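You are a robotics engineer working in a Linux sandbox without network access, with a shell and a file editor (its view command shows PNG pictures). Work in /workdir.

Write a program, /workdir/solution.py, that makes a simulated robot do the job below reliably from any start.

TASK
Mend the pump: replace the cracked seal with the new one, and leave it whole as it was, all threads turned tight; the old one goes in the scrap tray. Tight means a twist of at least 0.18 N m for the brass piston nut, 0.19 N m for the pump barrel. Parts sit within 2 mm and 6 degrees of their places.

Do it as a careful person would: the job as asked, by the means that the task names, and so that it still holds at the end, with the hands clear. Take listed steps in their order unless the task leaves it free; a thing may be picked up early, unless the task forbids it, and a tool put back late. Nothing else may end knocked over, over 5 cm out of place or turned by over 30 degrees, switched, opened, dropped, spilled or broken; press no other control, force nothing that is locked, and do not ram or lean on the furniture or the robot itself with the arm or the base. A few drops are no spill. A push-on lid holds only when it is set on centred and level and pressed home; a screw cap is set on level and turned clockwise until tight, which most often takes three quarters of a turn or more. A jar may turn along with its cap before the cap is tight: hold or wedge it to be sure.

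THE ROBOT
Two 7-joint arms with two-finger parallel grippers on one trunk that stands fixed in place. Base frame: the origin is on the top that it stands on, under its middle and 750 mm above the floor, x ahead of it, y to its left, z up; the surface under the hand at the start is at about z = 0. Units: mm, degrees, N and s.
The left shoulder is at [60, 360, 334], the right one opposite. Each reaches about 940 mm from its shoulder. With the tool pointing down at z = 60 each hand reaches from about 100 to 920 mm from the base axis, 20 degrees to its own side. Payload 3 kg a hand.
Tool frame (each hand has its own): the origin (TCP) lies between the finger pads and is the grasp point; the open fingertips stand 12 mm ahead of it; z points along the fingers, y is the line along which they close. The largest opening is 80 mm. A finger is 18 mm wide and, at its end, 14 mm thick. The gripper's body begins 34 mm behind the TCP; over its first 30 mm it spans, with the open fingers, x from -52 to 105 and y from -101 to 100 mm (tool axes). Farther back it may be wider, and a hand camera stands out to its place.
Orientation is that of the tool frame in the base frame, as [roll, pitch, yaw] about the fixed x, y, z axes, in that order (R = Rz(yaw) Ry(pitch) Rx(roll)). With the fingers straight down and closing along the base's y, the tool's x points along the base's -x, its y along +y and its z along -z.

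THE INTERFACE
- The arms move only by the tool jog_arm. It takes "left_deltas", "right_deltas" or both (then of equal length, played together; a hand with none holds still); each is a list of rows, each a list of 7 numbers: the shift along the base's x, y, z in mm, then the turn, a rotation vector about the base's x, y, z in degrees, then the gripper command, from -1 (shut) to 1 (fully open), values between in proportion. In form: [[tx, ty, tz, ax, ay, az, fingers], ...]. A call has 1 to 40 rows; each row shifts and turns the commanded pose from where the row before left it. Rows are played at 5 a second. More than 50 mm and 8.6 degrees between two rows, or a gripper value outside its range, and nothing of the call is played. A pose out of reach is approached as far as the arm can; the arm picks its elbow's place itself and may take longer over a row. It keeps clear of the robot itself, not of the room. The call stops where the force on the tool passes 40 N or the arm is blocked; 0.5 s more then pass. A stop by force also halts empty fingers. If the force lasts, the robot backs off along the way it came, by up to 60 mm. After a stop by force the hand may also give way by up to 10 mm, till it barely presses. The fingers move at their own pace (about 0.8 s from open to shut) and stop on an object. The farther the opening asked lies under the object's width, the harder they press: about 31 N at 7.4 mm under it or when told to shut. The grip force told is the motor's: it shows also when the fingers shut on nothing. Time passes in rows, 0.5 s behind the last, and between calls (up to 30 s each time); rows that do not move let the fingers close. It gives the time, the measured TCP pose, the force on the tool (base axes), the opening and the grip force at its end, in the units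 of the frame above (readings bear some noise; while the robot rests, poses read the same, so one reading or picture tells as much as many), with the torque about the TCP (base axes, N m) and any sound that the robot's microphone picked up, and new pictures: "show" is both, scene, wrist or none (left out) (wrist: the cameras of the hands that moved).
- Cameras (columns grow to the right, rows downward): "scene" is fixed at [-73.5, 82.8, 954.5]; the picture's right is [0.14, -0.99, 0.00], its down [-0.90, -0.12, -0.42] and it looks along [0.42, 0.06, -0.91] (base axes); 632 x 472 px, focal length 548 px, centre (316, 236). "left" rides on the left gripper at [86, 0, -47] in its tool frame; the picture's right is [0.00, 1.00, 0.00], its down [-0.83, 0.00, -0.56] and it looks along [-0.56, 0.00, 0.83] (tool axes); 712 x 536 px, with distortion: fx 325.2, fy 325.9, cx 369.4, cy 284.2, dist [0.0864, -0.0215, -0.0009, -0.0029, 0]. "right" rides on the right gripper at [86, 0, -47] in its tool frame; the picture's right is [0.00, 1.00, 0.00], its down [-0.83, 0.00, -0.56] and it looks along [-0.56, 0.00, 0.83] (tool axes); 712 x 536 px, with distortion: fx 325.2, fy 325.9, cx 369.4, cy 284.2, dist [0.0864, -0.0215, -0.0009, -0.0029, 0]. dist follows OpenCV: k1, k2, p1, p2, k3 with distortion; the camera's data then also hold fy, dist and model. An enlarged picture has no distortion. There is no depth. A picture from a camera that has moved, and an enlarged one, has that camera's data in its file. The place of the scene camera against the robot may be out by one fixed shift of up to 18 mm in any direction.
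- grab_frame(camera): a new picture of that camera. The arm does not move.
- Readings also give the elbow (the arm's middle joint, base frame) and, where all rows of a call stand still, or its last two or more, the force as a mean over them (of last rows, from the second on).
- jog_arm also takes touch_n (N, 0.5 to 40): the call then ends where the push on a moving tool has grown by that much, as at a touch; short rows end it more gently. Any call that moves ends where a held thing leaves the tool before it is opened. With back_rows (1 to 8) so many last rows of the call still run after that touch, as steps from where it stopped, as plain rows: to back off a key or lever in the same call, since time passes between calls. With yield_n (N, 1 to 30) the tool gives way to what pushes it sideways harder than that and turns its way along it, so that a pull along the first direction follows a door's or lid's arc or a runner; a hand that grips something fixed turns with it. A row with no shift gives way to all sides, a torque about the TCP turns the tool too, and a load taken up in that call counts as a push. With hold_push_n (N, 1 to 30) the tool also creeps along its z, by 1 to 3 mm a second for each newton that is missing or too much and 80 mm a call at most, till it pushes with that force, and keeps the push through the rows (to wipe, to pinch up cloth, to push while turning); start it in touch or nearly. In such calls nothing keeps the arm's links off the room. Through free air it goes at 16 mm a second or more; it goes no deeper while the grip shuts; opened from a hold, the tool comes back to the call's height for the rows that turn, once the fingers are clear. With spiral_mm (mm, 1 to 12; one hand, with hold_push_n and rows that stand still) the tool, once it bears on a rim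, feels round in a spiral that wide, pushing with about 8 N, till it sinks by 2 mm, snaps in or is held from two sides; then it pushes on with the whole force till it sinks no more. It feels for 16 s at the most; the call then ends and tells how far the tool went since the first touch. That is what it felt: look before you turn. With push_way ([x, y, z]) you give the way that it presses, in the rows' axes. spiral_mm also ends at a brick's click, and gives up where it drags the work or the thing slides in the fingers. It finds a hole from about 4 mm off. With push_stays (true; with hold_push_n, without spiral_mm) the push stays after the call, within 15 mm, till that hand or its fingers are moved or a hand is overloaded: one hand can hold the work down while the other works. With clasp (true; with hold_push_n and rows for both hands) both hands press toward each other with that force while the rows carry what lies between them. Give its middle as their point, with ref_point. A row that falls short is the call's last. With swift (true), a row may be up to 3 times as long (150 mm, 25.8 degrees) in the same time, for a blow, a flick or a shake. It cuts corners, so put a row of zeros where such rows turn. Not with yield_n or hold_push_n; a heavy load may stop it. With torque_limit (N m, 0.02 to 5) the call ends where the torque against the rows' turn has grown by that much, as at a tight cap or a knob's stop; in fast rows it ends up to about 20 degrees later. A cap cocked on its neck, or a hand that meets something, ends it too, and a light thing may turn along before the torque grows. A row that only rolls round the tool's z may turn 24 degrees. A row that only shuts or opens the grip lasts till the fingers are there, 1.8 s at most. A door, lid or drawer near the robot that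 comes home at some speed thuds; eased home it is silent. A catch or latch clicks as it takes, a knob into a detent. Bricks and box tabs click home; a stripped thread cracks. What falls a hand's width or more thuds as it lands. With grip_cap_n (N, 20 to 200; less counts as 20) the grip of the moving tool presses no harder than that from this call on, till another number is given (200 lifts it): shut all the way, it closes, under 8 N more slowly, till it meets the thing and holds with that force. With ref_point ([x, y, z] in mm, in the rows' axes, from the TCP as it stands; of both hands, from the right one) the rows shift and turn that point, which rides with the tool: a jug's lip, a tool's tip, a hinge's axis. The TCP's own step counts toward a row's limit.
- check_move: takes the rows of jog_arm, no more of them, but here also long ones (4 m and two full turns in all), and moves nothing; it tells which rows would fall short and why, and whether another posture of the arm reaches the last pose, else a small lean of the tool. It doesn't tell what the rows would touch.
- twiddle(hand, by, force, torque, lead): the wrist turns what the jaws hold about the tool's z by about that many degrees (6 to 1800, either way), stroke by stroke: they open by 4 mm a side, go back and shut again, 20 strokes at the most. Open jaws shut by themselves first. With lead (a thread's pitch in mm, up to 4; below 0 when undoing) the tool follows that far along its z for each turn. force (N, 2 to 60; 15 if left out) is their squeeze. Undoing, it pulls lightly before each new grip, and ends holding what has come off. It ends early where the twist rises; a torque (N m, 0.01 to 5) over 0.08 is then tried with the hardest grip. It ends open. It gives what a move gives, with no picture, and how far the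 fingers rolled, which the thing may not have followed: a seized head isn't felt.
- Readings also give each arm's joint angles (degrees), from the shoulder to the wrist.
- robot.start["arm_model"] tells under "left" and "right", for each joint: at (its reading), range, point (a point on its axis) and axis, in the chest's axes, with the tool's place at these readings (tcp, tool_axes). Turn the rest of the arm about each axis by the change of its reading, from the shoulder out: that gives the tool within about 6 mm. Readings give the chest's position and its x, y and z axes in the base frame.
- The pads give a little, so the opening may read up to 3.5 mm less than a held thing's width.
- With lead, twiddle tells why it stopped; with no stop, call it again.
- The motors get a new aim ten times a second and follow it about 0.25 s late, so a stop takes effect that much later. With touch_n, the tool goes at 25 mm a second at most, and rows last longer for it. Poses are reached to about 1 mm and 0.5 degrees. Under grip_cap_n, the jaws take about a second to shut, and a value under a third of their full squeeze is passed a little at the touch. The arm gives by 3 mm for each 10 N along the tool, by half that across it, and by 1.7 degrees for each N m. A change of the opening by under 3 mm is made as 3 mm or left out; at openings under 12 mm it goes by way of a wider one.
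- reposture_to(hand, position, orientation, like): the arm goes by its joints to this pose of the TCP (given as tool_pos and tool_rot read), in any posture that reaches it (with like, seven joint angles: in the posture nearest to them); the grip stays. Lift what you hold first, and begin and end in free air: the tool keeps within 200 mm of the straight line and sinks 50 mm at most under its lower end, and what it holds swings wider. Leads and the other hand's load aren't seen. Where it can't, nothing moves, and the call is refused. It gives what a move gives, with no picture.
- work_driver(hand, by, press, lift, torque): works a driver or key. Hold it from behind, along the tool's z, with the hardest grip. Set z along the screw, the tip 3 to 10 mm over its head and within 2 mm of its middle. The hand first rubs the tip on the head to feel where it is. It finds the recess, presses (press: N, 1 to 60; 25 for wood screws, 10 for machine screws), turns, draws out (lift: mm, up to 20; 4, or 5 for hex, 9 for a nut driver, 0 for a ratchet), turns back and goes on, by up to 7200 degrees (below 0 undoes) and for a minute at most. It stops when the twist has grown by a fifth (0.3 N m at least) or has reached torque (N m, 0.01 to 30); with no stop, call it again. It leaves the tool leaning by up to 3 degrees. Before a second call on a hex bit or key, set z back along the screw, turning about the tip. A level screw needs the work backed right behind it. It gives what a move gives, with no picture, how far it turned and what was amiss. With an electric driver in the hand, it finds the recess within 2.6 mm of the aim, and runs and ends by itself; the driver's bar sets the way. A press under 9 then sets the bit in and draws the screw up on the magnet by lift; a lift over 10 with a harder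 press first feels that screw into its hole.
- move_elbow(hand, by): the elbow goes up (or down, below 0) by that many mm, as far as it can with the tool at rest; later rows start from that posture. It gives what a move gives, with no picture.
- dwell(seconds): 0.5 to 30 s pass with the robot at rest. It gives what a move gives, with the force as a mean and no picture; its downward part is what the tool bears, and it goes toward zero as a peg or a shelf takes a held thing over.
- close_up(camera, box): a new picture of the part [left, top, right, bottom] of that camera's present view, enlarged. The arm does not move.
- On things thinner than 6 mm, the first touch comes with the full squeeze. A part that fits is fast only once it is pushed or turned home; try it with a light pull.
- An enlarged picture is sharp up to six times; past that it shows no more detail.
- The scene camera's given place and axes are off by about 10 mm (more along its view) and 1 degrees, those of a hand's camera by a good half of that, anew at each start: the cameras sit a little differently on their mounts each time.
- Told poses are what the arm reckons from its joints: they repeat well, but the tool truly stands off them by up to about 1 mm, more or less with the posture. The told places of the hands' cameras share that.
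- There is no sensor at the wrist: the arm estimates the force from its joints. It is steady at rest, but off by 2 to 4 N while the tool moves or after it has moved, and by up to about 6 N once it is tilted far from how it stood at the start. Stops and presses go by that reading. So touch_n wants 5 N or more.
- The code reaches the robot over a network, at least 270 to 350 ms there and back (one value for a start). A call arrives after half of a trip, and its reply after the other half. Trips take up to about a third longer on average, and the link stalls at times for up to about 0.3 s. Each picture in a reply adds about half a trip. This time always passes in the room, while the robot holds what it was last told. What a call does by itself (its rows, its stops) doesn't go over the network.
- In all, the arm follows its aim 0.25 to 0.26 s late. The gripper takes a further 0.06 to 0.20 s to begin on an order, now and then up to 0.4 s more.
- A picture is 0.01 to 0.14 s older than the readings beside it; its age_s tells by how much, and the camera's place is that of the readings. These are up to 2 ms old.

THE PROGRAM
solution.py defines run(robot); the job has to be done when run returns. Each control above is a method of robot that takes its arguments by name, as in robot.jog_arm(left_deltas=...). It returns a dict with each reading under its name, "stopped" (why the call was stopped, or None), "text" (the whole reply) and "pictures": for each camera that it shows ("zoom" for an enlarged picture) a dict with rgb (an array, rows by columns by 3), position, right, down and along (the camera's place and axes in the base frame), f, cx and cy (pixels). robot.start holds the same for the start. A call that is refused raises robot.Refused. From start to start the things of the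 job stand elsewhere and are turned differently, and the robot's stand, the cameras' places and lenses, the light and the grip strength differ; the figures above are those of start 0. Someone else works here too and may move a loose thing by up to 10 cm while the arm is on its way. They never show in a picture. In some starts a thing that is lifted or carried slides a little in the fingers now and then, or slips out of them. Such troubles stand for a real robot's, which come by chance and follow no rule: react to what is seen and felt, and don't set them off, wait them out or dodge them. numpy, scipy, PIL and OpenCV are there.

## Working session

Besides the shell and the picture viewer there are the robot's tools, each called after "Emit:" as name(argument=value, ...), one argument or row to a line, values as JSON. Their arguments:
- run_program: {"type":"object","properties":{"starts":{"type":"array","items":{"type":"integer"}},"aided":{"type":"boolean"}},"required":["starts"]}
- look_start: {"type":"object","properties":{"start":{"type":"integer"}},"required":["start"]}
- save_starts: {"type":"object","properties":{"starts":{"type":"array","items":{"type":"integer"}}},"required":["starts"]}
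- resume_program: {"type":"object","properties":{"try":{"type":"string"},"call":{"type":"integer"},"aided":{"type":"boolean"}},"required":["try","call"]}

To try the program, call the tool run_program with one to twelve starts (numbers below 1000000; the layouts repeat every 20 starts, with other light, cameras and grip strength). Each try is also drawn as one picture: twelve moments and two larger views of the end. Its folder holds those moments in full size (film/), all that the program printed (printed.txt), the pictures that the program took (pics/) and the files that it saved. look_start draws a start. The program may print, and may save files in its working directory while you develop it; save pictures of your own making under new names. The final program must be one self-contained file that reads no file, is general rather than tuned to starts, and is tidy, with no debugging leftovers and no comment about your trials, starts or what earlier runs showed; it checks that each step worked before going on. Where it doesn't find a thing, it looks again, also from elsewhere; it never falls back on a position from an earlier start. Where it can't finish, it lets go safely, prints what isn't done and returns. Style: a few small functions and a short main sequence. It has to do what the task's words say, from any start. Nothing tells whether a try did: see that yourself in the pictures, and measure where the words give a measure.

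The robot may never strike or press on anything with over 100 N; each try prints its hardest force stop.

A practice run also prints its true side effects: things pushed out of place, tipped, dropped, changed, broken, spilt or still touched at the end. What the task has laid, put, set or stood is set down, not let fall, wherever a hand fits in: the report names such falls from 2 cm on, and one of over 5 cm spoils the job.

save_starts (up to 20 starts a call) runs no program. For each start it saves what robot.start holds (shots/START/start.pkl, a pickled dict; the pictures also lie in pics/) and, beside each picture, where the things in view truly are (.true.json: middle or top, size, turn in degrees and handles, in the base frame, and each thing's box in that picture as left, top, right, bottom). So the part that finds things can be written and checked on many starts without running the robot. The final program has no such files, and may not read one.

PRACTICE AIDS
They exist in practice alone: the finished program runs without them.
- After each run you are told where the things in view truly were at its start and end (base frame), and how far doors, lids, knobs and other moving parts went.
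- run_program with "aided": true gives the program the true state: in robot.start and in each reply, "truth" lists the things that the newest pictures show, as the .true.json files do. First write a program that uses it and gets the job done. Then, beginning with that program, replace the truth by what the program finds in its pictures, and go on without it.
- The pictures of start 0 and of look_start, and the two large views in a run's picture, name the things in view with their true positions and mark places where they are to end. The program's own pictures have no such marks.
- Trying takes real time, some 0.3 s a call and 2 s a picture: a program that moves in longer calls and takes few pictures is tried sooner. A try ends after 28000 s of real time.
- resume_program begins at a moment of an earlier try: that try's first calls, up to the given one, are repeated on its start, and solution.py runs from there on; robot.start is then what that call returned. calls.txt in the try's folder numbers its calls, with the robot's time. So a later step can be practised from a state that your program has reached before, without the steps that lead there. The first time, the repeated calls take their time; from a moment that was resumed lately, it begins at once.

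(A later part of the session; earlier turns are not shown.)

```bash
cd /workdir && sed -n 680,1100p dev/core.py; cat dev/debug.py dev/build.py
```

```text
    def foot_of(self, part):
        """The part's foot; each arm has its own reckoning of the pump's axis."""
        foot = self.bench.parts[part].foot
        return at_height(self.arm.pump, foot[2]) if self.bench.on_pump(part) else foot

    def reach_round(self, hold):
        """Bring the open fingers round the part, with a last look just above it."""
        arm, part = self.arm, hold.part
        pose = self.stance(hold, self.foot_of(part))
        if pose is None:
            raise Mishap(f'the {part.name} is out of reach')
        arm.open(part.width + GAP)
        arm.move(*self.route(pose)[:2], pose.raised(38))
        seen = arm.inspect(part, self.bench.parts[part], (7, 7, 6))
        if seen is None:
            raise Mishap(f'the {part.name} is not where it was')
        self.bench.parts[part] = seen
        pose = hold.pose(self.foot_of(part), pose.yaw)
        arm.settle(pose.raised(38))
        if arm.creep(pose, 10):
            raise Mishap(f'the fingers met something by the {part.name}')
        return pose

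    def lift(self, hold):
        """Shut the fingers on the part and lift it clear."""
        arm, part = self.arm, hold.part
        arm.jog(arm.finger_rows(0) + arm.rise_rows(0), grip_cap_n=200)
        if not arm.holds(part):
            raise Mishap(f'the fingers missed the {part.name}')
        self.hold = hold
        clear = self.bench.pump_top() if part is not BARREL else NUT.seat + NUT.height
        rise = max(clear - self.bench.parts[part].foot[2], 0) + 6 if self.bench.on_pump(part) else 12
        if arm.creep(arm.pose.raised(rise), 18):
            raise Mishap(f'the {part.name} is caught')
        self.last_seen = self.bench.parts.pop(part)

    def check_hold(self):
        """See how the part really sits between the fingers."""
        arm, (part, foot, tilt) = self.arm, self.hold
        here = arm.pose
        lean = arm.turn * Pose(UP, here.yaw, tilt).turn.inv()
        seen = arm.holds(part) and arm.inspect(part, Sighting(here.place + arm.turn.apply(foot), lean), (6, 6, 9), True)
        if not seen:
            raise Mishap(f'the {part.name} is not held as it was')
        axis = arm.turn.inv().apply(seen.lean.apply(UP))
        upright = np.degrees(np.arctan2(axis[0], -axis[2]))
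        foot = arm.turn.inv().apply(seen.foot - here.place) * (1, 0, 1)
        self.hold = Hold(part, foot, upright if abs(upright - tilt) > 2.5 else tilt)

    def carry(self, foot):
        """Bring the held part over foot, at the height of travel."""
        pose = self.stance(self.hold, foot)
        if pose is None:
            raise Mishap(f"the {self.hold.part.name}'s place is out of reach")
        self.arm.move(*self.route(pose)[:2])
        self.check_hold()

    def lower(self, foot, clear):
        """Lower the held part from just over the height clear till it bears; tell how far over foot that is."""
        arm, yaw = self.arm, self.arm.pose.yaw
        above = self.hold.pose(at_height(foot, clear + 6), yaw)
        arm.move(above.at(arm.pose.place[2]), above)
        arm.settle(above)
        home = self.hold.pose(foot, yaw)
        arm.creep(home.raised(-5), 6)
        return arm.pose.place[2] - home.place[2]

    def let_go(self, foot):
        arm, part = self.arm, self.hold.part
        self.hold, self.bench.parts[part] = None, Sighting(foot)
        arm.open(part.width + GAP)
        arm.creep(arm.pose.raised(25), 15)

    def set_down(self, foot):
        self.carry(foot)
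        if self.lower(foot, foot[2] + 6) > 8:
            raise Mishap(f'something is in the way of the {self.hold.part.name}')
        self.let_go(foot)

    def take(self, part, goal):
        """Get the part into a hand that also reaches goal, by way of a free spot if need be."""
        if self.hold:
            return
        self.locate(part)
        for arm in self.turns():
            self.use(arm)
            if all(self.stance(usual_hold(part), foot) for foot in (self.foot_of(part), goal)):
                self.reach_round(usual_hold(part))
                return self.lift(usual_hold(part))
        self.bring_nearer(part)
        self.take(part, goal)

    def bring_nearer(self, part):
        """Move the part to where both arms reach it."""
        for tilt in (0, 20, 35, 45):
            for arm in self.turns():
                self.use(arm)
                hold = usual_hold(part, tilt)
                if self.stance(hold, self.foot_of(part)):
                    spot = self.free_spot(hold, self.arms)
                    self.reach_round(hold)
                    self.lift(hold)
                    return self.set_down(spot)
        raise Stuck(f'neither arm reaches the {part.name}')

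    def recover(self):
        """After a mishap: keep hold of what is still held, else open, and rise."""
        arm = self.arm
        if self.hold and not arm.holds(self.hold.part):
            self.hold = None
        if not self.hold:
            arm.open(max(arm.reading('width') + GAP, 62))
        arm.creep(self.route(arm.pose)[0], 20)

    # -- threads

    def stroke_range(self, pose):
        """The widest span of yaws that the hand can sweep about the pump's axis."""
        arm, room, points = self.arm, self.bench.room(pose.place), hand_points(60)

        def free(yaw):
            turned = pose._replace(yaw=yaw)
            return clearance(room, points, [turned]) > 2 and arm.reaches(self.route(turned))

        spans = [list(yaws) for is_free, yaws in groupby(arm.yaws(pose.place), free) if is_free]
        span = max(spans, key=len, default=[])
        if len(span) < 3:
            raise Mishap('there is no room to turn the hand')
        return span[0], span[-1]

    def stroke(self, part, place, start, end, push=0.0, squeeze=200):
        """Open, swing back to start, take hold and turn the part on to end."""
        arm = self.arm
        arm.open(part.width + 9)
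        rows = arm.rows([Pose(place, arm.pose.yaw)]) + arm.roll_rows(start - arm.pose.yaw)
        arm.jog(rows + arm.finger_rows(0) + arm.rise_rows(-push) + arm.roll_rows(end - start), grip_cap_n=squeeze)
        if not arm.holds(part):
            raise Mishap(f'the fingers lost the {part.name}')

    def take_stand(self, part):
        """Put the main arm's fingers round the part on the pump; give their place and their span of yaws."""
        arm = self.use(self.main)
        place = at_height(arm.pump, part.seat + part.grip)
        low, high = self.stroke_range(Pose(place, 0))
        pose = Pose(place, np.clip(arm.pose.yaw, low, high))
        arm.open(part.width + GAP)
        arm.move(*self.route(pose)[:2], pose.raised(38))
        if arm.creep(pose, 10):
            raise Mishap(f'the fingers met something by the {part.name}')
        return place, low, high

    def unscrew(self, part):
        """Turn the part till a light pull lifts it, and take it off."""
        place, low, high = self.take_stand(part)
        arm = self.arm
        for _ in range(int(3 * 360 * part.thread / part.pitch / (high - low))):
            self.stroke(part, place, low, high)
            before = arm.pose.place[2]
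            arm.jog(arm.rise_rows(4))
            if arm.pose.place[2] - before > 2.5:
                return self.lift(Hold(part, (before - part.seat - part.thread) * UP, 0.0))
        raise Mishap(f'the {part.name} has not come loose yet')

    def gap(self, part):
        """How far over its seat the part is seen to be."""
        guess = Sighting(at_height(self.arm.pump, part.seat + part.thread / 2))
        seen = self.arm.inspect(part, guess, (0, 0, 6))
        if seen is None:
            raise Mishap(f'the {part.name} is not on its thread')
        return seen.foot[2] - part.seat

    def twist(self, part, place, high):
        """Turn the part on till the grip slips; give the torque that it bears then."""
        arm = self.arm
        self.stroke(part, place, high, high - 20, squeeze=part.squeeze)
        arm.jog(arm.roll_rows(-12, 3) + arm.rise_rows(0, 3))
        wound = arm.reading('torque')[2]
        arm.jog(arm.finger_rows(part.width + 9) + arm.rise_rows(0, 3))
        return wound - arm.reading('torque')[2]

    def screw_on(self, part):
        """Turn the part down to its seat and on till it is tight."""
        place, low, high = self.take_stand(part)
        turns = (high - low) / 360
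        for _ in range(int((part.thread / part.pitch + 3) / turns)):
            self.stroke(part, place, high, low, 1.5, part.squeeze)
            self.arm.open(part.width + 9)
            if self.gap(part) < 1.2:
                break
        else:
            raise Mishap(f'the {part.name} does not go down its thread')
        for _ in range(int(1.5 / part.pitch / turns) + 1):
            self.stroke(part, place, high, low, 0, part.squeeze)
        for _ in range(int(3 / turns)):
            if self.twist(part, place, high) > part.tight + 0.02:
                return
            self.stroke(part, place, high, low, 0, part.squeeze)
        raise Mishap(f'the {part.name} is not tight yet')

    # -- the steps

    def survey(self):
        for arm in self.arms:
            self.calibrate(arm)
        self.main = min(self.arms, key=lambda arm: abs(apart(arm.shoulder, self.bench.pump) - 480))
        for part in (OLD, NUT):
            self.bench.parts[part] = Sighting(at_height(self.bench.pump, part.seat))
        self.look_for_tray() or self.locate_tray()
        self.look_for(NEW) or self.locate(NEW)

    def take_off(self, part):
        """Unscrew the part and stand it on the bench."""
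        self.use(self.main)
        if not self.hold:
            self.locate(part)
            if not self.bench.on_pump(part):
                return
            self.unscrew(part)
        self.set_down(self.free_spot(self.hold, [self.main]))

    def scrap(self, part):
        """Lay the part in the tray."""
        self.take(part, self.bench.tray.mean(0))
        for _ in range(3):
            goal = self.bench.tray.mean(0)
            self.carry(goal)
            if self.look_for_tray() and apart(goal, self.bench.tray.mean(0)) < 8:
                break
        self.set_down(self.bench.tray.mean(0))
        self.locate(part)
        self.look_for_tray()
        if not self.bench.in_tray(part):
            raise Mishap(f'the {part.name} is not in the tray')

    def mount(self, part):
        """Set the part on the pump, down to where it rests."""
        self.take(part, at_height(self.bench.pump, part.seat))
        arm = self.arm
        foot = at_height(arm.pump, part.seat + part.thread)
        self.carry(foot)
        if self.lower(foot, self.bench.pump_top()) > 2.5:
            arm.jog(arm.rise_rows(0, 2), hold_push_n=8, spiral_mm=4, push_way=[0, 0, -1])
            if self.lower_on(foot) > 2.5:
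                raise Mishap(f'the {part.name} does not go on')
        self.let_go(foot)
        self.locate(part)
        if not self.bench.on_pump(part) or self.bench.parts[part].foot[2] > foot[2] + 2.5:
            raise Mishap(f'the {part.name} is not in its place')

    def lower_on(self, foot):
        arm = self.arm
        home = self.hold.pose(foot, arm.pose.yaw)
        arm.creep(arm.pose.at(home.place[2] - 5), 6)
        return arm.pose.place[2] - home.place[2]

    def fasten(self, part):
        self.screw_on(part)
        if self.gap(part) > 2:
            raise Mishap(f'the {part.name} is not down on its seat')
        self.bench.parts[part] = Sighting(at_height(self.bench.pump, part.seat))
        self.arm.creep(self.arm.pose.raised(38), 15)

    def stand_back(self):
        """Set down whatever is still held and take the hand away."""
        if self.hold:
            self.set_down(self.free_spot(self.hold, [self.arm]))
        self.arm.move(self.route(self.arm.pose)[0])
        self.arm.park()

    def attempt(self, step, *parts):
        for _ in range(TRIES):
            try:
                return step(*parts)
            except Mishap as mishap:
                print(f'Once more: {mishap}')
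                self.recover()
        raise Stuck('it failed time and again')


def run(robot):
    fitter = Fitter(robot)
    steps = [('find the pump, the tray and the new seal', fitter.survey),
             ('take off the barrel', fitter.take_off, BARREL),
             ('take off the nut', fitter.take_off, NUT),
             ('lay the cracked seal in the tray', fitter.scrap, OLD),
             ('put on the new seal', fitter.mount, NEW),
             ('put on the nut', fitter.mount, NUT),
             ('tighten the nut', fitter.fasten, NUT),
             ('put on the barrel', fitter.mount, BARREL),
             ('tighten the barrel', fitter.fasten, BARREL)]
    try:
        while steps:
            fitter.attempt(*steps[0][1:])
            print(f'Done: {steps.pop(0)[0]}')
    except (Stuck, Mishap, robot.Refused) as trouble:
        print(f'Gave up: {trouble}. Not done: ' + '; '.join(step[0] for step in steps))
    fitter.attempt(fitter.stand_back)


# ================================================================ development wrapper
import pickle as _pk, time as _time, functools as _ft, traceback as _tb
np.set_printoptions(suppress=True, precision=1, linewidth=200)
_NAMES = {'cracked seal': 'cracked seal', 'new seal': 'new seal', 'nut': 'brass piston nut', 'barrel': 'pump barrel'}
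_S = dict(calls=0, clock=0, last=None, checks=0, looks=[], depth=0)
_log = open('log.txt', 'w')
def _say(*a): print('%6.1f #%d' % (_S['clock'], _S['calls']), ' ' * _S['depth'], *a, file=_log, flush=True)
class _Robot:
    def __init__(s, r): s._r, s.start, s.Refused = r, r.start, r.Refused
    def __getattr__(s, name):
        f = getattr(s._r, name)
        def g(**kw):
            r = f(**kw); _S['calls'] += 1; _S['clock'] = r.get('clock', _S['clock']); _S['last'] = r
            if name == 'check_move':
                _S['checks'] += 1
                if 'every row' not in r['text']: _say('   check:', r['text'][:110].replace('\n', ' '))
            else:
                extra = ' | '.join(l for l in r['text'].split('\n') if not l.startswith(('clock', 'left_', 'right_', 'chest', 'left joints', 'right joints')))
                if name == 'jog_arm' and extra: _say('   >>', extra[:260])
            return r
        return g
def _short(v):
    if isinstance(v, Part): return v.name
    if isinstance(v, Hold): return 'Hold(%s %s %.1f)' % (v.part.name, v.foot, v.tilt)
    if isinstance(v, Pose): return 'Pose(%s %.0f %.0f)' % (v.place, v.yaw, v.tilt)
    if isinstance(v, Sighting): return 'Seen(%s axis %s q%.2f)' % (v.foot, np.round(v.lean.apply(UP), 2).tolist(), v.quality)
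    if isinstance(v, Arm): return v.side
    if isinstance(v, (list, tuple)): return '(' + ' '.join(_short(x) for x in v) + ')'
    if isinstance(v, (float, np.floating)): return '%.2f' % v
    if isinstance(v, View): return 'view'
    return str(v)
def _wrap(cls, name, before=True):
    if not hasattr(cls, name): return
    f = getattr(cls, name)
    @_ft.wraps(f)
    def g(self, *a, **k):
        if before: _say(name, _short(a))
        _S['depth'] += 1
        try: r = f(self, *a, **k)
        finally: _S['depth'] -= 1
        arm = self.arm if cls is Fitter else self
        if r is not None or not before:
            _say(name, '' if before else _short(a), '->', _short(r), '| at', _short(arm.pose), 'w', arm.reading('width'), arm.reading('finger_force'), 'q', arm.reading('joint angles').round().astype(int))
        return r
    setattr(cls, name, g)
for _n in 'calibrate locate locate_tray reach_round lift carry lower let_go set_down take bring_nearer recover take_stand unscrew screw_on free_spot stand_up turn_over'.split(): _wrap(Fitter, _n)
for _n in 'stance stroke twist gap look_for_tray lower_on check_hold'.split(): _wrap(Fitter, _n, False)
_fit = fit
def fit(view, part, guess, reach, may_lean=False):
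    seen = _fit(view, part, guess, reach, may_lean)
    t = [t for t in (_S['last'] or {}).get('truth', []) if t['name'] == _NAMES[part.name]]
    err = '' if not t else 'err %s tilt %s yaw %s' % (seen.foot + seen.lean.apply(part.height / 2 * UP) - t[0]['centre'], t[0]['tilt'], t[0]['yaw'])
    _say('  fit', part.name, 'guess', guess.foot, _short(seen), err)
    if not _S['looks'] or _S['looks'][-1]['call'] != _S['calls']:
        _S['looks'].append(dict(call=_S['calls'], part=part.name, lens={k: v for k, v in view.picture.items() if k != 'rgb'}, jpg=cv2.imencode('.jpg', view.picture['rgb'], [1, 97])[1], origin=view.origin, axes=view.axes, guess=tuple(guess), reach=reach, seen=tuple(seen), truth=t))
    return seen
_PARTS = {p.name: p for p in (OLD, NEW, NUT, BARREL)}
def _dump(f):
    b = f.bench
    return dict(bare=b.bare, pump=b.pump, tray=b.tray, parts={p.name: tuple(s) for p, s in b.parts.items()}, arm=f.arm and f.arm.side, main=f.main and f.main.side,
                arms=[dict(fix=a.fix, wood=a.wood, pump=getattr(a, 'pump', None), fingers=a.fingers, wide=a.wide and (a.wide[0].picture, *a.wide[1:])) for a in f.arms])
def _load(f, d):
    b = f.bench; b.bare, b.pump, b.tray = d['bare'], d['pump'], d['tray']
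    b.parts = {_PARTS[n]: Sighting(*s) for n, s in d['parts'].items()}
    for a, x in zip(f.arms, d['arms']):
        a.__dict__.update(x); a.wide = (View(x['wide'][0], a.fix), *x['wide'][1:])
        if a.side == d['arm']: f.arm = a
        if a.side == d['main']: f.main = a
_attempt = Fitter.attempt
def _attempt2(self, step, *parts):
    n = _S['step'] = _S.get('step', -1) + 1
    if RESUME and n < RESUME[1]: return
    if RESUME and n == RESUME[1]: _load(self, _pk.load(open('/workdir/runs/%s/state%d.pkl' % RESUME, 'rb')))
    _say('==== STEP', n, step.__name__, _short(parts))
    _pk.dump(_dump(self), open('state%d.pkl' % n, 'wb'))
    if HOOK: HOOK(self, n)
    r = _attempt(self, step, *parts)
    if n == 0: _say('fix', [(a.fix, a.pump) for a in self.arms], 'main', self.main.side)
    return r
Fitter.attempt = _attempt2
_print = print
def print(*a, **k):
    if 'file' not in k:
        _say('PRINT', *a)
        if str(a[0]).startswith('Done'): return
    _print(*a, **k)
_run = run
def run(robot):
    try: _run(_Robot(robot))
    except Exception: _print(_tb.format_exc()[-1500:]); _say(_tb.format_exc())
    _print('clock %.0f, calls %d, checks %d, step %d' % (_S['clock'], _S['calls'], _S['checks'], _S['step']))
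    _pk.dump(_S['looks'], open('looks.pkl', 'wb'))
RESUME = HOOK = None
import sys
s = open('/workdir/dev/core.py').read()
if sys.argv[1:] != ['final']:
    s += open('/workdir/dev/debug.py').read() + '\n'.join(open(a).read() if a.endswith('.py') else a for a in sys.argv[1:]) + '\n'
open('/workdir/solution.py', 'w').write(s)
```

View /workdir/start0/pics/000_scene.png

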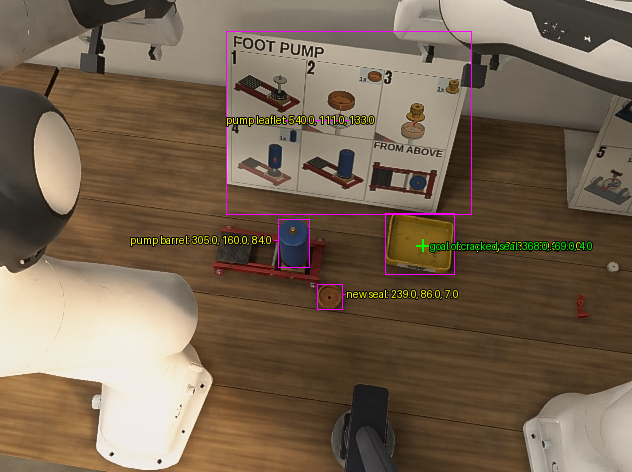

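```bash
cd /workdir && ls runs/014_start1 runs/014_start1/film | head -50; cut -c1-230 runs/014_start1/log.txt | head -150
```

```text
runs/014_start1:
calls.txt
film
film.png
log.txt
looks.pkl
pics
printed.txt
solution.py
state0.pkl
state1.pkl
state2.pkl
state3.pkl
state4.pkl
state5.pkl
state6.pkl
state7.pkl

runs/014_start1/film:
00_0s.png
01_31s.png
02_58s.png
03_87s.png
04_126s.png
05_159s.png
06_201s.png
07_261s.png
08_326s.png
09_401s.png
10_504s.png
11_618s.png
   0.0 #0  ==== STEP 0 survey ()
   0.0 #0  calibrate (left)
  11.0 #6     fit barrel guess [357.1 109.6  30. ] Seen([354.4 116.8  30. ] axis [0.0, 0.0, 1.0] q0.95) err [-0.6  6.8  0. ] tilt 0 yaw -90.0
  23.8 #12     fit barrel guess [354.4 116.8  30. ] Seen([360.4 111.1  33.4] axis [0.0, 0.0, 1.0] q0.93) err [5.4 1.1 3.4] tilt 0 yaw -90.0
  23.8 #12     fit barrel guess [354.4 116.8  30. ] Seen([359.6 110.7  33.1] axis [0.0, 0.0, 1.0] q0.92) err [4.6 0.7 3.1] tilt 0 yaw -90.0
  23.8 #12     fit barrel guess [354.4 116.8  30. ] Seen([349.9 110.4  33. ] axis [0.0, 0.0, 1.0] q0.90) err [-5.1  0.4  3. ] tilt 0 yaw -90.0
  23.8 #12     fit barrel guess [354.8 110.6  30. ] Seen([354.8 110.6  30. ] axis [0.0, 0.0, 1.0] q0.97) err [-0.2  0.6 -0. ] tilt 0 yaw -90.0
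  23.8 #12     fit barrel guess [354.8 110.6  30. ] Seen([354.4 110.4  29.9] axis [0.0, 0.0, 1.0] q0.96) err [-0.6  0.4 -0.1] tilt 0 yaw -90.0
  23.8 #12     fit barrel guess [354.8 110.6  30. ] Seen([355.  110.7  29.8] axis [0.0, 0.0, 1.0] q0.91) err [-0.   0.7 -0.2] tilt 0 yaw -90.0
  30.9 #14  calibrate (right)
  38.0 #19     fit barrel guess [361.2 118.7  30. ] Seen([359.3 109.5  30. ] axis [0.0, 0.0, 1.0] q0.99) err [ 4.3 -0.5  0. ] tilt 0 yaw -90.0
  51.3 #25     fit barrel guess [359.3 109.5  30. ] Seen([359.3 115.4  34.2] axis [0.0, 0.0, 1.0] q1.00) err [4.3 5.4 4.2] tilt 0 yaw -90.0
  51.3 #25     fit barrel guess [359.3 109.5  30. ] Seen([359.1 115.1  33.2] axis [0.0, 0.0, 1.0] q0.93) err [4.1 5.1 3.2] tilt 0 yaw -90.0
  51.3 #25     fit barrel guess [359.3 109.5  30. ] Seen([350.7 105.4  33.3] axis [0.0, 0.0, 1.0] q0.93) err [-4.3 -4.6  3.3] tilt 0 yaw -90.0
  51.3 #25     fit barrel guess [354.9 110.3  30. ] Seen([355.2 110.3  30.8] axis [0.0, 0.0, 1.0] q0.99) err [0.2 0.3 0.8] tilt 0 yaw -90.0
  51.3 #25     fit barrel guess [354.9 110.3  30. ] Seen([354.9 110.2  29.8] axis [0.0, 0.0, 1.0] q0.92) err [-0.1  0.2 -0.2] tilt 0 yaw -90.0
  51.3 #25     fit barrel guess [354.9 110.3  30. ] Seen([355.  110.3  29.8] axis [0.0, 0.0, 1.0] q0.93) err [-0.   0.3 -0.2] tilt 0 yaw -90.0
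  57.6 #28  look_for_tray () -> True | at Pose([ 289.3 -200.5  399.7] 90 -0) w 80.0 0.0 q [ 68 -59 -24 152 -20  84 -33]
  57.6 #30    fit new seal guess [355.7  90.    2. ] Seen([364.7 101.4   2. ] axis [0.0, 0.0, 1.0] q0.27) err [107.7  73.4   2. ] tilt 0 yaw -112.0
  57.6 #31    fit new seal guess [257.   26.2   2. ] Seen([256.3  26.5   2. ] axis [0.0, 0.0, 1.0] q0.98) err [-0.7 -1.5  2. ] tilt 0 yaw -112.0
  57.6 #31  fix [(array([-0.5,  1.5,  5.3,  0.3, -0.1, -0.1]), array([354.7, 110.6,  30. ])), (array([ 3.5,  2.5,  5.9, -0. , -0.1, -0.1]), array([354.9, 110.3,  30. ]))] main right
  57.6 #31  PRINT Done: find the pump, the tray and the new seal
  57.6 #31  ==== STEP 1 take_off (barrel)
  57.6 #31  locate (barrel)
  64.6 #34     fit barrel guess [354.9 110.3  30. ] Seen([354.9 110.4  30.4] axis [0.0, 0.0, 1.0] q0.98) err [-0.1  0.4  0.4] tilt 0 yaw -90.0
  64.6 #34  unscrew (barrel)
  64.6 #34   take_stand (barrel)
  79.4 #58   take_stand  -> ([354.9 110.3 117. ] -17.09 242.91) | at Pose([354.  110.7 116.9] 87 0) w 65.1 0.1 q [ 84  23 -25 126  17  35 -40]
  86.5 #60   stroke (barrel [354.9 110.3 117. ] -17.09 242.91) -> None | at Pose([355.  110.3 118.1] 243 -0) w 50.8 26.5 q [  56   20    2  126   -2   33 -184]
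  96.3 #63   stroke (barrel [354.9 110.3 117. ] -17.09 242.91) -> None | at Pose([355.  110.4 120.8] 243 0) w 50.4 26.2 q [  56   20    2  126   -1   33 -184]
 106.1 #66   stroke (barrel [354.9 110.3 117. ] -17.09 242.91) -> None | at Pose([354.9 110.3 121. ] 243 -0) w 51.0 27.5 q [  55   20    3  126   -2   34 -184]
 116.3 #69   stroke (barrel [354.9 110.3 117. ] -17.09 242.91) -> None | at Pose([354.9 110.2 121.1] 243 -0) w 50.2 26.8 q [  55   20    3  126   -2   34 -183]
 126.2 #72   stroke (barrel [354.9 110.3 117. ] -17.09 242.91) -> None | at Pose([354.5 110.5 120.2] 243 0) w 51.0 27.0 q [  54   20    4  126   -2   33 -183]
 127.2 #73   lift (Hold(barrel [ 0.   0.  84.7] 0.0))
 134.7 #75  free_spot (Hold(barrel [ 0.   0.  84.7] 0.0) (right))
 134.7 #76   stance (Hold(barrel [ 0.   0.  84.7] 0.0) [246. 207.   0.]) -> Pose([246.  207.   84.7] 257 0) | at Pose([354.9 110.  215.9] 243 0) w 51.0 27.3 q [  52   10    6  125   -1   46 -184]
 134.7 #76  free_spot  -> [246. 207.   0.] | at Pose([354.9 110.  215.9] 243 0) w 51.0 27.3 q [  52   10    6  125   -1   46 -184]
 134.7 #76  set_down ([246. 207.   0.])
 134.7 #76   carry ([246. 207.   0.])
 134.7 #77    stance (Hold(barrel [ 0.   0.  84.7] 0.0) [246. 207.   0.]) -> Pose([246.  207.   84.7] 257 0) | at Pose([354.9 110.  215.9] 243 0) w 51.0 27.3 q [  52   10    6  125   -1   46 -184]
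 137.7 #79       fit barrel guess [245.6 207.  128.1] Seen([246.4 206.6 127.2] axis [-0.01, 0.01, 1.0] q0.97) err [-0.1 -0.   0.2] tilt 1 yaw 146.0
 137.7 #79    check_hold () -> None | at Pose([245.4 207.4 212.8] 257 -0) w 51.0 27.0 q [  62   17   10  115   -4   49 -182]
 137.7 #79   lower ([246. 207.   0.] 6.00)
 142.3 #81       >> stopped in row 5 (right hand): the force on the tool changed by as much as was asked; the commanded pose now lies on the row's line, as far along as the tool got
 142.3 #81   lower  -> -0.47 | at Pose([246.5 207.4  85.1] 257 0) w 51.0 27.2 q [  64   30    8  117   -7   33 -180]
 142.3 #81   let_go ([246. 207.   0.])
 146.0 #83  PRINT Done: take off the barrel
 146.0 #83  ==== STEP 2 take_off (nut)
 146.0 #83  locate (nut)
 148.5 #86     fit nut guess [354.9 110.3  90. ] Seen([355.6 111.5  91.2] axis [0.0, 0.0, 1.0] q0.71) err [0.6 1.5 1.2] tilt 0 yaw -90.0
 148.5 #86  unscrew (nut)
 148.5 #86   take_stand (nut)
 163.2 #110   take_stand  -> ([354.9 110.3 115. ] -17.09 242.91) | at Pose([354.3 111.  114.8] 243 0) w 38.0 0.1 q [  54   21    4  127   -3   32 -183]
 171.6 #112   stroke (nut [354.9 110.3 115. ] -17.09 242.91) -> None | at Pose([354.8 109.8 115.2] 243 -0) w 23.5 26.8 q [  54   21    4  126   -3   33 -183]
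 181.6 #115   stroke (nut [354.9 110.3 115. ] -17.09 242.91) -> None | at Pose([354.8 110.  119.4] 243 0) w 23.5 27.0 q [  54   20    4  126   -3   33 -184]
 191.2 #118   stroke (nut [354.9 110.3 115. ] -17.09 242.91) -> None | at Pose([354.4 109.4 118.6] 243 0) w 23.5 26.7 q [  53   20    5  127   -3   33 -183]
 201.5 #121   stroke (nut [354.9 110.3 115. ] -17.09 242.91) -> None | at Pose([354.2 109.  118.7] 243 -0) w 23.5 27.1 q [  51   20    7  126   -4   34 -182]
 211.7 #124   stroke (nut [354.9 110.3 115. ] -17.09 242.91) -> None | at Pose([353.7 108.1 118.7] 242 0) w 23.5 26.6 q [  50   20    8  127   -5   33 -181]
 221.6 #127   stroke (nut [354.9 110.3 115. ] -17.09 242.91) -> None | at Pose([354.7 110.2 117.9] 242 -0) w 23.5 27.0 q [  50   21    8  126   -5   34 -181]
 231.6 #130   stroke (nut [354.9 110.3 115. ] -17.09 242.91) -> None | at Pose([354.5 109.9 118.4] 243 -0) w 23.5 26.9 q [  49   21    9  126   -6   34 -181]
 241.4 #133   stroke (nut [354.9 110.3 115. ] -17.09 242.91) -> None | at Pose([355.2 110.7 118.7] 244 -0) w 23.5 27.1 q [  47   21   10  126   -7   34 -181]
 251.0 #136   stroke (nut [354.9 110.3 115. ] -17.09 242.91) -> None | at Pose([354.9 110.  119.8] 243 0) w 23.5 26.9 q [  47   21   11  126   -7   34 -180]
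 260.9 #139   stroke (nut [354.9 110.3 115. ] -17.09 242.91) -> None | at Pose([355.6 111.2 119.8] 243 -0) w 23.5 27.1 q [  45   21   12  126   -8   34 -180]
 271.4 #142   stroke (nut [354.9 110.3 115. ] -17.09 242.91) -> None | at Pose([355.9 111.6 117.6] 244 1) w 24.4 27.2 q [  45   21   13  126   -8   32 -180]
 272.5 #143   lift (Hold(nut [ 0.   0.  21.6] 0.0))
 276.6 #145  free_spot (Hold(nut [ 0.   0.  21.6] 0.0) (right))
 276.6 #146   stance (Hold(nut [ 0.   0.  21.6] 0.0) [192.  84.   0.]) -> Pose([192.   84.   21.6] 219 0) | at Pose([356.5 113.  153.3] 244 1) w 24.4 26.9 q [  44   17   14  126   -6   37 -182]
 276.6 #146  free_spot  -> [192.  84.   0.] | at Pose([356.5 113.  153.3] 244 1) w 24.4 26.9 q [  44   17   14  126   -6   37 -182]
 276.6 #146  set_down ([192.  84.   0.])
 276.6 #146   carry ([192.  84.   0.])
 276.6 #147    stance (Hold(nut [ 0.   0.  21.6] 0.0) [192.  84.   0.]) -> Pose([192.   84.   21.6] 219 0) | at Pose([356.5 113.  153.3] 244 1) w 24.4 26.9 q [  44   17   14  126   -6   37 -182]
 279.8 #149       fit nut guess [192.2  83.9 128.7] Seen([192.3  83.6 129.6] axis [0.08, 0.07, 0.99] q0.86) err [ 0.4  0.5 -0.5] tilt 6 yaw -141.0
 279.8 #149    check_hold () -> None | at Pose([192.1  83.8 150.3] 219 0) w 23.7 27.0 q [  53    4   20  145   -3   31 -143]
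 279.8 #149   lower ([192.  84.   0.] 6.00)
 284.3 #151       >> stopped in row 5 (right hand): the force on the tool changed by as much as was asked; the commanded pose now lies on the row's line, as far along as the tool got
 284.3 #151   lower  -> 0.21 | at Pose([191.1  83.   20.8] 219 7) w 23.7 27.3 q [  68   26    1  143  -36    7 -115]
 284.3 #151   let_go ([192.  84.   0.])
 288.1 #153  PRINT Done: take off the nut
 288.1 #153  ==== STEP 3 scrap (cracked seal)
 288.1 #153  take (cracked seal [382.1 -97.7   4. ])
 288.1 #153   locate (cracked seal)
 291.2 #156      fit cracked seal guess [354.9 110.3  87. ] Seen([355.6 110.6  87.3] axis [0.0, 0.0, 1.0] q0.81) err [0.6 0.6 0.3] tilt 0 yaw -90.0
 291.2 #157   stance (Hold(cracked seal [ 0.   0.  14.5] 0.0) [354.9 110.3  87.3]) -> Pose([354.9 110.3 101.8] 217 0) | at Pose([355.5 110.1 169.8] 217 -0) w 37.8 0.1 q [  44   15   14  126   -5   40 -155]
 291.2 #158   stance (Hold(cracked seal [ 0.   0.  14.5] 0.0) [382.1 -97.7   4. ]) -> Pose([382.1 -97.7  18.5] 211 0) | at Pose([355.5 110.1 169.8] 217 -0) w 37.8 0.1 q [  44   15   14  126   -5   40 -155]
 291.2 #158   reach_round (Hold(cracked seal [ 0.   0.  14.5] 0.0))
 291.2 #159    stance (Hold(cracked seal [ 0.   0.  14.5] 0.0) [354.9 110.3  87.3]) -> Pose([354.9 110.3 101.8] 217 0) | at Pose([355.5 110.1 169.8] 217 -0) w 37.8 0.1 q [  44   15   14  126   -5   40 -155]
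 296.5 #162      fit cracked seal guess [355.6 110.6  87.3] Seen([355.2 110.2  87. ] axis [0.0, 0.0, 1.0] q0.83) err [0.2 0.2 0. ] tilt 0 yaw -90.0
 300.7 #163   reach_round  -> Pose([354.9 110.3 101.5] 217 0) | at Pose([354.2 111.  101.9] 217 -0) w 57.8 0.1 q [  45   23   12  126   -9   32 -152]
 300.7 #163   lift (Hold(cracked seal [ 0.   0.  14.5] 0.0))
 304.9 #165  carry ([382.1 -97.7   4. ])
 304.9 #166   stance (Hold(cracked seal [ 0.   0.  14.5] 0.0) [382.1 -97.7   4. ]) -> Pose([382.1 -97.7  18.5] 211 0) | at Pose([355.4 110.1 123. ] 217 0) w 43.9 27.0 q [  44   20   13  126   -9   34 -153]
 307.6 #168      fit cracked seal guess [381.5 -98.  135.9] Seen([381.  -97.6 135.8] axis [-0.0, 0.0, 1.0] q0.78) err [-0.   0.4 -0.2] tilt 0 yaw -95.0
 307.6 #168   check_hold () -> None | at Pose([381.5 -98.1 150.4] 211 0) w 43.9 26.8 q [  30   -3   10  154    1   29 -173]
 307.6 #169  look_for_tray () -> True | at Pose([381.5 -98.1 150.4] 211 0) w 43.9 26.8 q [  30   -3   10  154    1   29 -173]
 307.6 #169  set_down ([ 378.4 -102.4    4. ])
 307.6 #169   carry ([ 378.4 -102.4    4. ])
 307.6 #170    stance (Hold(cracked seal [-0.2 -0.  14.6] 0.0) [ 378.4 -102.4    4. ]) -> Pose([ 378.6 -102.3   18.6] 211 0) | at Pose([381.5 -98.1 150.4] 211 0) w 43.9 26.8 q [  30   -3   10  154    1   29 -173]
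 311.1 #172       fit cracked seal guess [ 378.1 -102.1  135.5] Seen([ 378.3 -102.1  135.7] axis [-0.0, 0.01, 1.0] q0.79) err [ 0.3 -0.  -0.3] tilt 1 yaw -96.0
 311.1 #172    check_hold () -> None | at Pose([ 378.3 -101.9  150.1] 211 -0) w 43.9 27.4 q [  30   -3   10  154    0   29 -172]
 311.1 #172   lower ([ 378.4 -102.4    4. ] 10.00)
 315.3 #174       >> stopped in row 3 (right hand): the force on the tool changed by as much as was asked; the commanded pose now lies on the row's line, as far along as the tool got
 315.3 #174   lower  -> 6.13 | at Pose([ 379.4 -102.    24.5] 211 -0) w 43.3 25.3 q [  35   21    3  151   -6    8 -168]
 315.3 #174   let_go ([ 378.4 -102.4    4. ])
 319.1 #176  locate (cracked seal)
 321.5 #179     fit cracked seal guess [ 378.4 -102.4    4. ] Seen([ 380.  -101.6    5.6] axis [0.0, 0.0, 1.0] q0.91) err [1.  0.4 1.6] tilt 0 yaw -93.0
 321.5 #180  look_for_tray () -> True | at Pose([ 378.3 -102.7  170.5] 211 0) w 58.4 0.0 q [  31   -7    9  154    1   32 -173]
 321.5 #180  PRINT Done: lay the cracked seal in the tray
 321.5 #180  ==== STEP 4 mount (new seal)
 321.5 #180  take (new seal [354.9 110.3  87. ])
 321.5 #180   locate (new seal)
 325.7 #183      fit new seal guess [256.3  26.5   2. ] Seen([258.3  27.9   1.3] axis [0.0, 0.0, 1.0] q0.99) err [ 1.3 -0.1  1.3] tilt 0 yaw -112.0
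 325.7 #184   stance (Hold(new seal [ 0.   0.  14.5] 0.0) [258.3  27.9   1.3]) -> Pose([258.3  27.9  15.8] 183 0) | at Pose([256.   27.  169.7] 209 -0) w 58.4 0.0 q [  41   -3   22  150    2   33 -148]
 325.7 #185   stance (Hold(new seal [ 0.   0.  14.5] 0.0) [354.9 110.3  87. ]) -> Pose([354.9 110.3 101.5] 204 0) | at Pose([256.   27.  169.7] 209 -0) w 58.4 0.0 q [  41   -3   22  150    2   33 -148]
 325.7 #185   reach_round (Hold(new seal [ 0.   0.  14.5] 0.0))
 325.7 #186    stance (Hold(new seal [ 0.   0.  14.5] 0.0) [258.3  27.9   1.3]) -> Pose([258.3  27.9  15.8] 183 0) | at Pose([256.   27.  169.7] 209 -0) w 58.4 0.0 q [  41   -3   22  150    2   33 -148]
 331.7 #189      fit new seal guess [258.3  27.9   1.3] Seen([257.7  27.9   0.3] axis [0.0, 0.0, 1.0] q0.97) err [ 0.7 -0.1  0.3] tilt 0 yaw -112.0
 336.8 #191   reach_round  -> Pose([257.7  27.9  14.8] 183 0) | at Pose([257.8  27.9  14.7] 183 -0) w 58.4 0.0 q [  50   25    9  146  -21   10 -104]
 336.8 #191   lift (Hold(new seal [ 0.   0.  14.5] 0.0))
 340.7 #193  carry ([354.9 110.3  87. ])
 340.7 #194   stance (Hold(new seal [ 0.   0.  14.5] 0.0) [354.9 110.3  87. ]) -> Pose([354.9 110.3 101.5] 178 0) | at Pose([257.3  28.   26.8] 183 -0) w 44.1 27.1 q [  48   23   11  147  -20   12 -105]
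 343.3 #196      fit new seal guess [354.8 110.3 135.6] Seen([354.5 110.3 134.7] axis [-0.01, -0.01, 1.0] q0.89) err [ 0.5  0.3 -0.3] tilt 0 yaw -121.0
 343.3 #196   check_hold () -> None | at Pose([354.7 110.2 150.1] 178 0) w 43.9 26.5 q [  40   17   18  126   -9   37 -114]
 343.3 #196  lower ([354.9 110.3  87. ] 103)
 350.4 #200      >> stopped in row 8 (right hand): the force on the tool changed by as much as was asked; the commanded pose now lies on the row's line, as far along as the tool got
 350.4 #200  lower  -> -0.74 | at Pose([354.9 110.5 101.7] 178 0) w 43.9 26.0 q [  41   24   16  126  -12   32 -112]
 350.4 #200  let_go ([354.9 110.3  87. ])
 354.1 #202  locate (new seal)
 356.2 #205     fit new seal guess [354.9 110.3  87. ] Seen([355.6 110.9  87.7] axis [0.0, 0.0, 1.0] q0.88) err [ 0.6 -0.1  0.7] tilt 0 yaw -121.0
 356.2 #205  PRINT Done: put on the new seal
 356.2 #205  ==== STEP 5 mount (nut)
 356.2 #205  take (nut [354.9 110.3  90. ])
 356.2 #205   locate (nut)
 359.7 #208      fit nut guess [192.  84.   0.] Seen([193.6  83.5   3.2] axis [0.0, 0.0, 1.0] q0.91) err [ 1.6 -0.5  3.2] tilt 0 yaw -141.0
 359.7 #209   stance (Hold(nut [ 0.  0. 25.] 0.0) [193.6  83.5   3.2]) -> Pose([193.6  83.5  28.2] 206 0) | at Pose([191.5  84.1 170. ] 181 0) w 58.0 0.0 q [  45    2   28  144   -2   34 -106]
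 359.7 #210   stance (Hold(nut [ 0.  0. 25.] 0.0) [354.9 110.3  90. ]) -> Pose([354.9 110.3 115. ] 178 0) | at Pose([191.5  84.1 170. ] 181 0) w 58.0 0.0 q [  45    2   28  144   -2   34 -106]
 359.7 #210   reach_round (Hold(nut [ 0.  0. 25.] 0.0))
 359.7 #211    stance (Hold(nut [ 0.  0. 25.] 0.0) [193.6  83.5   3.2]) -> Pose([193.6  83.5  28.2] 206 0) | at Pose([191.5  84.1 170. ] 181 0) w 58.0 0.0 q [  45    2   28  144   -2   34 -106]
 365.6 #214      fit nut guess [193.6  83.5   3.2] Seen([193.1  84.1   0.7] axis [0.0, 0.0, 1.0] q0.91) err [1.1 0.1 0.7] tilt 0 yaw -141.0
 369.8 #215   reach_round  -> Pose([193.1  84.1  25.7] 206 0) | at Pose([193.1  84.2  25.6] 206 -0) w 37.8 0.1 q [  53   26   16  141  -25   16 -115]
 369.8 #215   lift (Hold(nut [ 0.  0. 25.] 0.0))
 373.1 #217  carry ([354.9 110.3  96. ])
 373.1 #218   stance (Hold(nut [ 0.  0. 25.] 0.0) [354.9 110.3  96. ]) -> Pose([354.9 110.3 121. ] 204 0) | at Pose([193.6  83.6  37. ] 206 -0) w 24.6 27.8 q [  52   24   17  142  -24   17 -116]
 375.9 #220      fit nut guess [354.6 111.1 125.4] Seen([355.3 111.3 125. ] axis [-0.03, -0.01, 1.0] q0.84) err [ 0.9  1.2 -0.1] tilt 0 yaw -143.0
 375.9 #220   check_hold () -> None | at Pose([354.6 111.1 150.4] 204 0) w 24.6 27.3 q [  37   18   21  126  -10   38 -139]
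 375.9 #220  lower ([354.9 110.3  96. ] 103)
 380.0 #222      >> stopped in row 5 (right hand): the force on the tool changed by as much as was asked; the commanded pose now lies on the row's line, as far along as the tool got
 380.0 #222  lower  -> 0.36 | at Pose([355.2 110.2 121.8] 204 0) w 24.4 26.9 q [  38   21   20  126  -13   34 -137]
 380.0 #222  let_go ([354.9 110.3  96. ])
 383.7 #224  locate (nut)
 385.8 #227     fit nut guess [354.9 110.3  96. ] Seen([355.9 110.5  96.6] axis [0.0, 0.0, 1.0] q0.87) err [0.9 0.5 0.6] tilt 0 yaw -147.0
```

```bash
cd /workdir && cat tmp/exp011.py | head -220
```

```text
import sys, re; sys.path.insert(0, '/workdir')
from lib import *
P = np.array([355., 110.])
LOG = []
def G(w): return float(np.clip(w / 40 - 1, -1, 1))
def look(A, tag, point, half=40):
    cam = A.robot.start['pictures'][A.side]
    R0 = Rot.from_euler('xyz', A.robot.start[A.side + '_tool_rot'], degrees=True); p0 = np.array(A.robot.start[A.side + '_tool_pos'])
    q = R0.apply(A.rot.inv().apply(np.array(point, float) - A.pos)) + p0 - cam['position']
    d = q @ cam['along']; u = cam['cx'] + cam['f'] * (q @ cam['right']) / d; v = cam['cy'] + cam['f'] * (q @ cam['down']) / d
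    h = cam['f'] * half / d
    H, W = cam['rgb'].shape[:2]
    r = A.robot.close_up(camera=A.side, box=[int(max(0, u - 1.33 * h)), int(max(0, v - h)), int(min(W, u + 1.33 * h)), int(min(H, v + h))])
    LOG.append(dict(tag=tag, pos=A.pos, rot=A.rot.as_matrix(), pic=r['pictures']['zoom'], truth=r.get('truth'), point=point, width=A.width))
    pickle.dump(LOG, open('log.pkl', 'wb'))
    truth(r, ('leaf', 'tray', 'lever', 'gear') + tuple(k for k in ('barrel', 'nut', 'new', 'cracked') if k not in tag))
def regrip(A, width, w, dz):
    rows = [[0, 0, dz, 0, 0, 0, A.grip], [0, 0, 0, 0, 0, 0, G(width + 9)]]
    A.grip = G(width + 9); rows += A.roll_rows(w - A.wrist())
    A.grip = -1; rows += [[0, 0, 0, 0, 0, 0, -1]]
    return rows
def unscrew(A, name, width, pitch):
    for k in range(12):
        A.jog(regrip(A, width, -75, 0 if k == 0 else -4 + pitch * 0.72) + A.roll_rows(260)); A.say('stroke')
        z0 = A.pos[2]
        A.go(A.aim + [0, 0, 4])
        if k == 0: look(A, name + ' first stroke', A.pos)
        if A.pos[2] - z0 > 2.5: print('free after', k + 1); return True
def screw(A, name, width, pitch, limit):
    for k in range(12):
        A.jog(regrip(A, width, 185, 0)); A.go(A.aim + [0, 0, -1.5]); 
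        A.roll(-260, torque_limit=limit); A.say('screw')
        stopped = A.r['stopped']
        look(A, name + ' screwed', A.pos)
        if stopped: break
        A.go([*P, A.pos[2]])
    for i in range(6):
        A.roll(-6, 3); A.say(' tighten')
        truth(A.robot.close_up(camera=A.side, box=[200, 200, 500, 450]), ('leaf', 'tray', 'lever', 'gear') + tuple(k for k in ('barrel', 'nut', 'new', 'cracked') if k not in name))
def lower(A, xy, z, tag):
    A.to([*xy, z], touch_n=6, step=3); A.say(tag)
def run(robot):
    t = {t['name']: t.get('centre', t.get('top')) for t in robot.start['truth']}
    S, T = t['new seal'][:2], t['scrap tray'][:2]
    off = np.array([{257: 0, 254: 1, 221: 2}[int(S[0])], 0])
    B, N = (200, 130), (250, 260)
    L = Arm(robot, 'left'); R = Arm(robot, 'right')
    t0 = L.r['clock']
    L.take(robot.reposture_to(hand='left', position=[280, 590, 400], orientation=[180, 0, 180], like=[-45, -40, 0, 145, 0, 75, -45])); L.say('parked')
    R.to([*P, 260], 0); look(R, 'barrel high', [*P, 110], 55)
    R.to([*P, 160]); look(R, 'barrel low', [*P, 115], 45)
    R.to(yaw=180); look(R, 'barrel low', [*P, 115], 45)
    R.to([*P, 118], step=20); R.settle(P)
    if not unscrew(R, 'barrel', 51, 2): return
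    R.to([*P, 215], step=15); look(R, 'barrel held', R.pos + [0, 0, -35], 70)
    R.to([*B, 215], 60); R.to([*B, 100]); lower(R, B, 75, 'barrel down')
    R.fingers(75); R.to([*B, 160]); R.fingers(36)
    R.to([*P, 160], 0); look(R, 'nut cracked on pump', [*P, 103], 35)
    R.to([*P, 114.5], step=20); R.settle(P)
    if not unscrew(R, 'nut', 24.5, 1): return
    R.to([*P, 160], step=15); look(R, 'nut held', R.pos + [0, 0, -10], 28)
    R.to([*N, 160], 90); R.to([*N, 38]); lower(R, N, 15, 'nut down')
    R.fingers(60); R.to([*N, 160]); R.to([*P, 160], 60); look(R, 'cracked on pump', [*P, 95], 35)
    R.to([*P, 101], step=20); R.settle(P); R.fingers(0); R.say('grip old')
    R.to([*P, 112], step=4); R.say('up'); R.to([*P, 150]); look(R, 'cracked held', R.pos + [0, 0, -7], 32)
    R.to([*T, 150], 0); R.to([*T, 32]); lower(R, T, 10, 'old down'); R.fingers(56)
    R.to([*T, 150], show='wrist'); look(R, 'cracked in tray', [*T, 10], 70)
    R.to([*P, 150], 60); look(R, 'bare piston', [*P, 90], 35)
    R.to([*S, 150], 60); look(R, 'new on bench', [*S, 7], 40)
    R.to([*S, 50]); look(R, 'new on bench', [*S, 7], 35)
    R.to([*S, 14], step=15); R.settle(S); R.fingers(0); R.say('grip new')
    R.to([*S, 140]); R.to([*P, 140]); look(R, 'new held', R.pos + [0, 0, -7], 32)
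    R.to([*P, 122]); R.settle(P + off); lower(R, R.aim[:2], 96, 'new on stud')
    if R.pos[2] > 104:
        R.jog([[0, 0, 0, 0, 0, 0, -1]] * 2, hold_push_n=8, spiral_mm=4); R.say('spiral')
    R.fingers(60); R.to([*P, 150]); look(R, 'new on pump', [*P, 95], 35)
    R.to([*N, 150], 90); look(R, 'nut on bench', [*N, 13], 35)
    R.to([*N, 60]); look(R, 'nut on bench', [*N, 13], 30)
    R.to([*N, 24.5], step=15); R.settle(N); R.fingers(0); R.say('grip nut')
    R.to([*N, 150]); R.to([*P, 150], w=185); look(R, 'nut held', R.pos + [0, 0, -10], 28)
    R.to([*P, 135]); R.settle(P + off); lower(R, R.aim[:2], 110, 'nut on stud')
    if R.pos[2] > 123:
        R.jog([[0, 0, 0, 0, 0, 0, -1]] * 2, hold_push_n=8, spiral_mm=4); R.say('spiral')
    R.fingers(34); R.to([*P, R.pos[2]]); R.settle(P)
    screw(R, 'nut', 24.5, 1, 0.2)
    R.fingers(40); R.to([*P, 160]); R.fingers(80); look(R, 'nut new on pump', [*P, 103], 35)
    R.to([*B, 160], 60); look(R, 'barrel on bench', [*B, 85], 45)
    R.to([*B, 88], step=20); R.settle(B); R.fingers(0); R.say('grip barrel')
    R.to([*B, 215]); R.to([*P, 215], w=185); look(R, 'barrel held', R.pos + [0, 0, -35], 70)
    R.to([*P, 195]); R.settle(P + off); lower(R, R.aim[:2], 112, 'barrel on')
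    if R.pos[2] > 128:
        R.jog([[0, 0, 0, 0, 0, 0, -1]] * 2, hold_push_n=8, spiral_mm=4); R.say('spiral')
        lower(R, R.aim[:2], 112, 'barrel on')
    R.fingers(60); R.to([*P, R.pos[2]]); R.settle(P)
    screw(R, 'barrel', 51, 2, 0.25)
    R.fingers(80); R.to([*P, 200]); look(R, 'barrel end', [*P, 100], 55)
```

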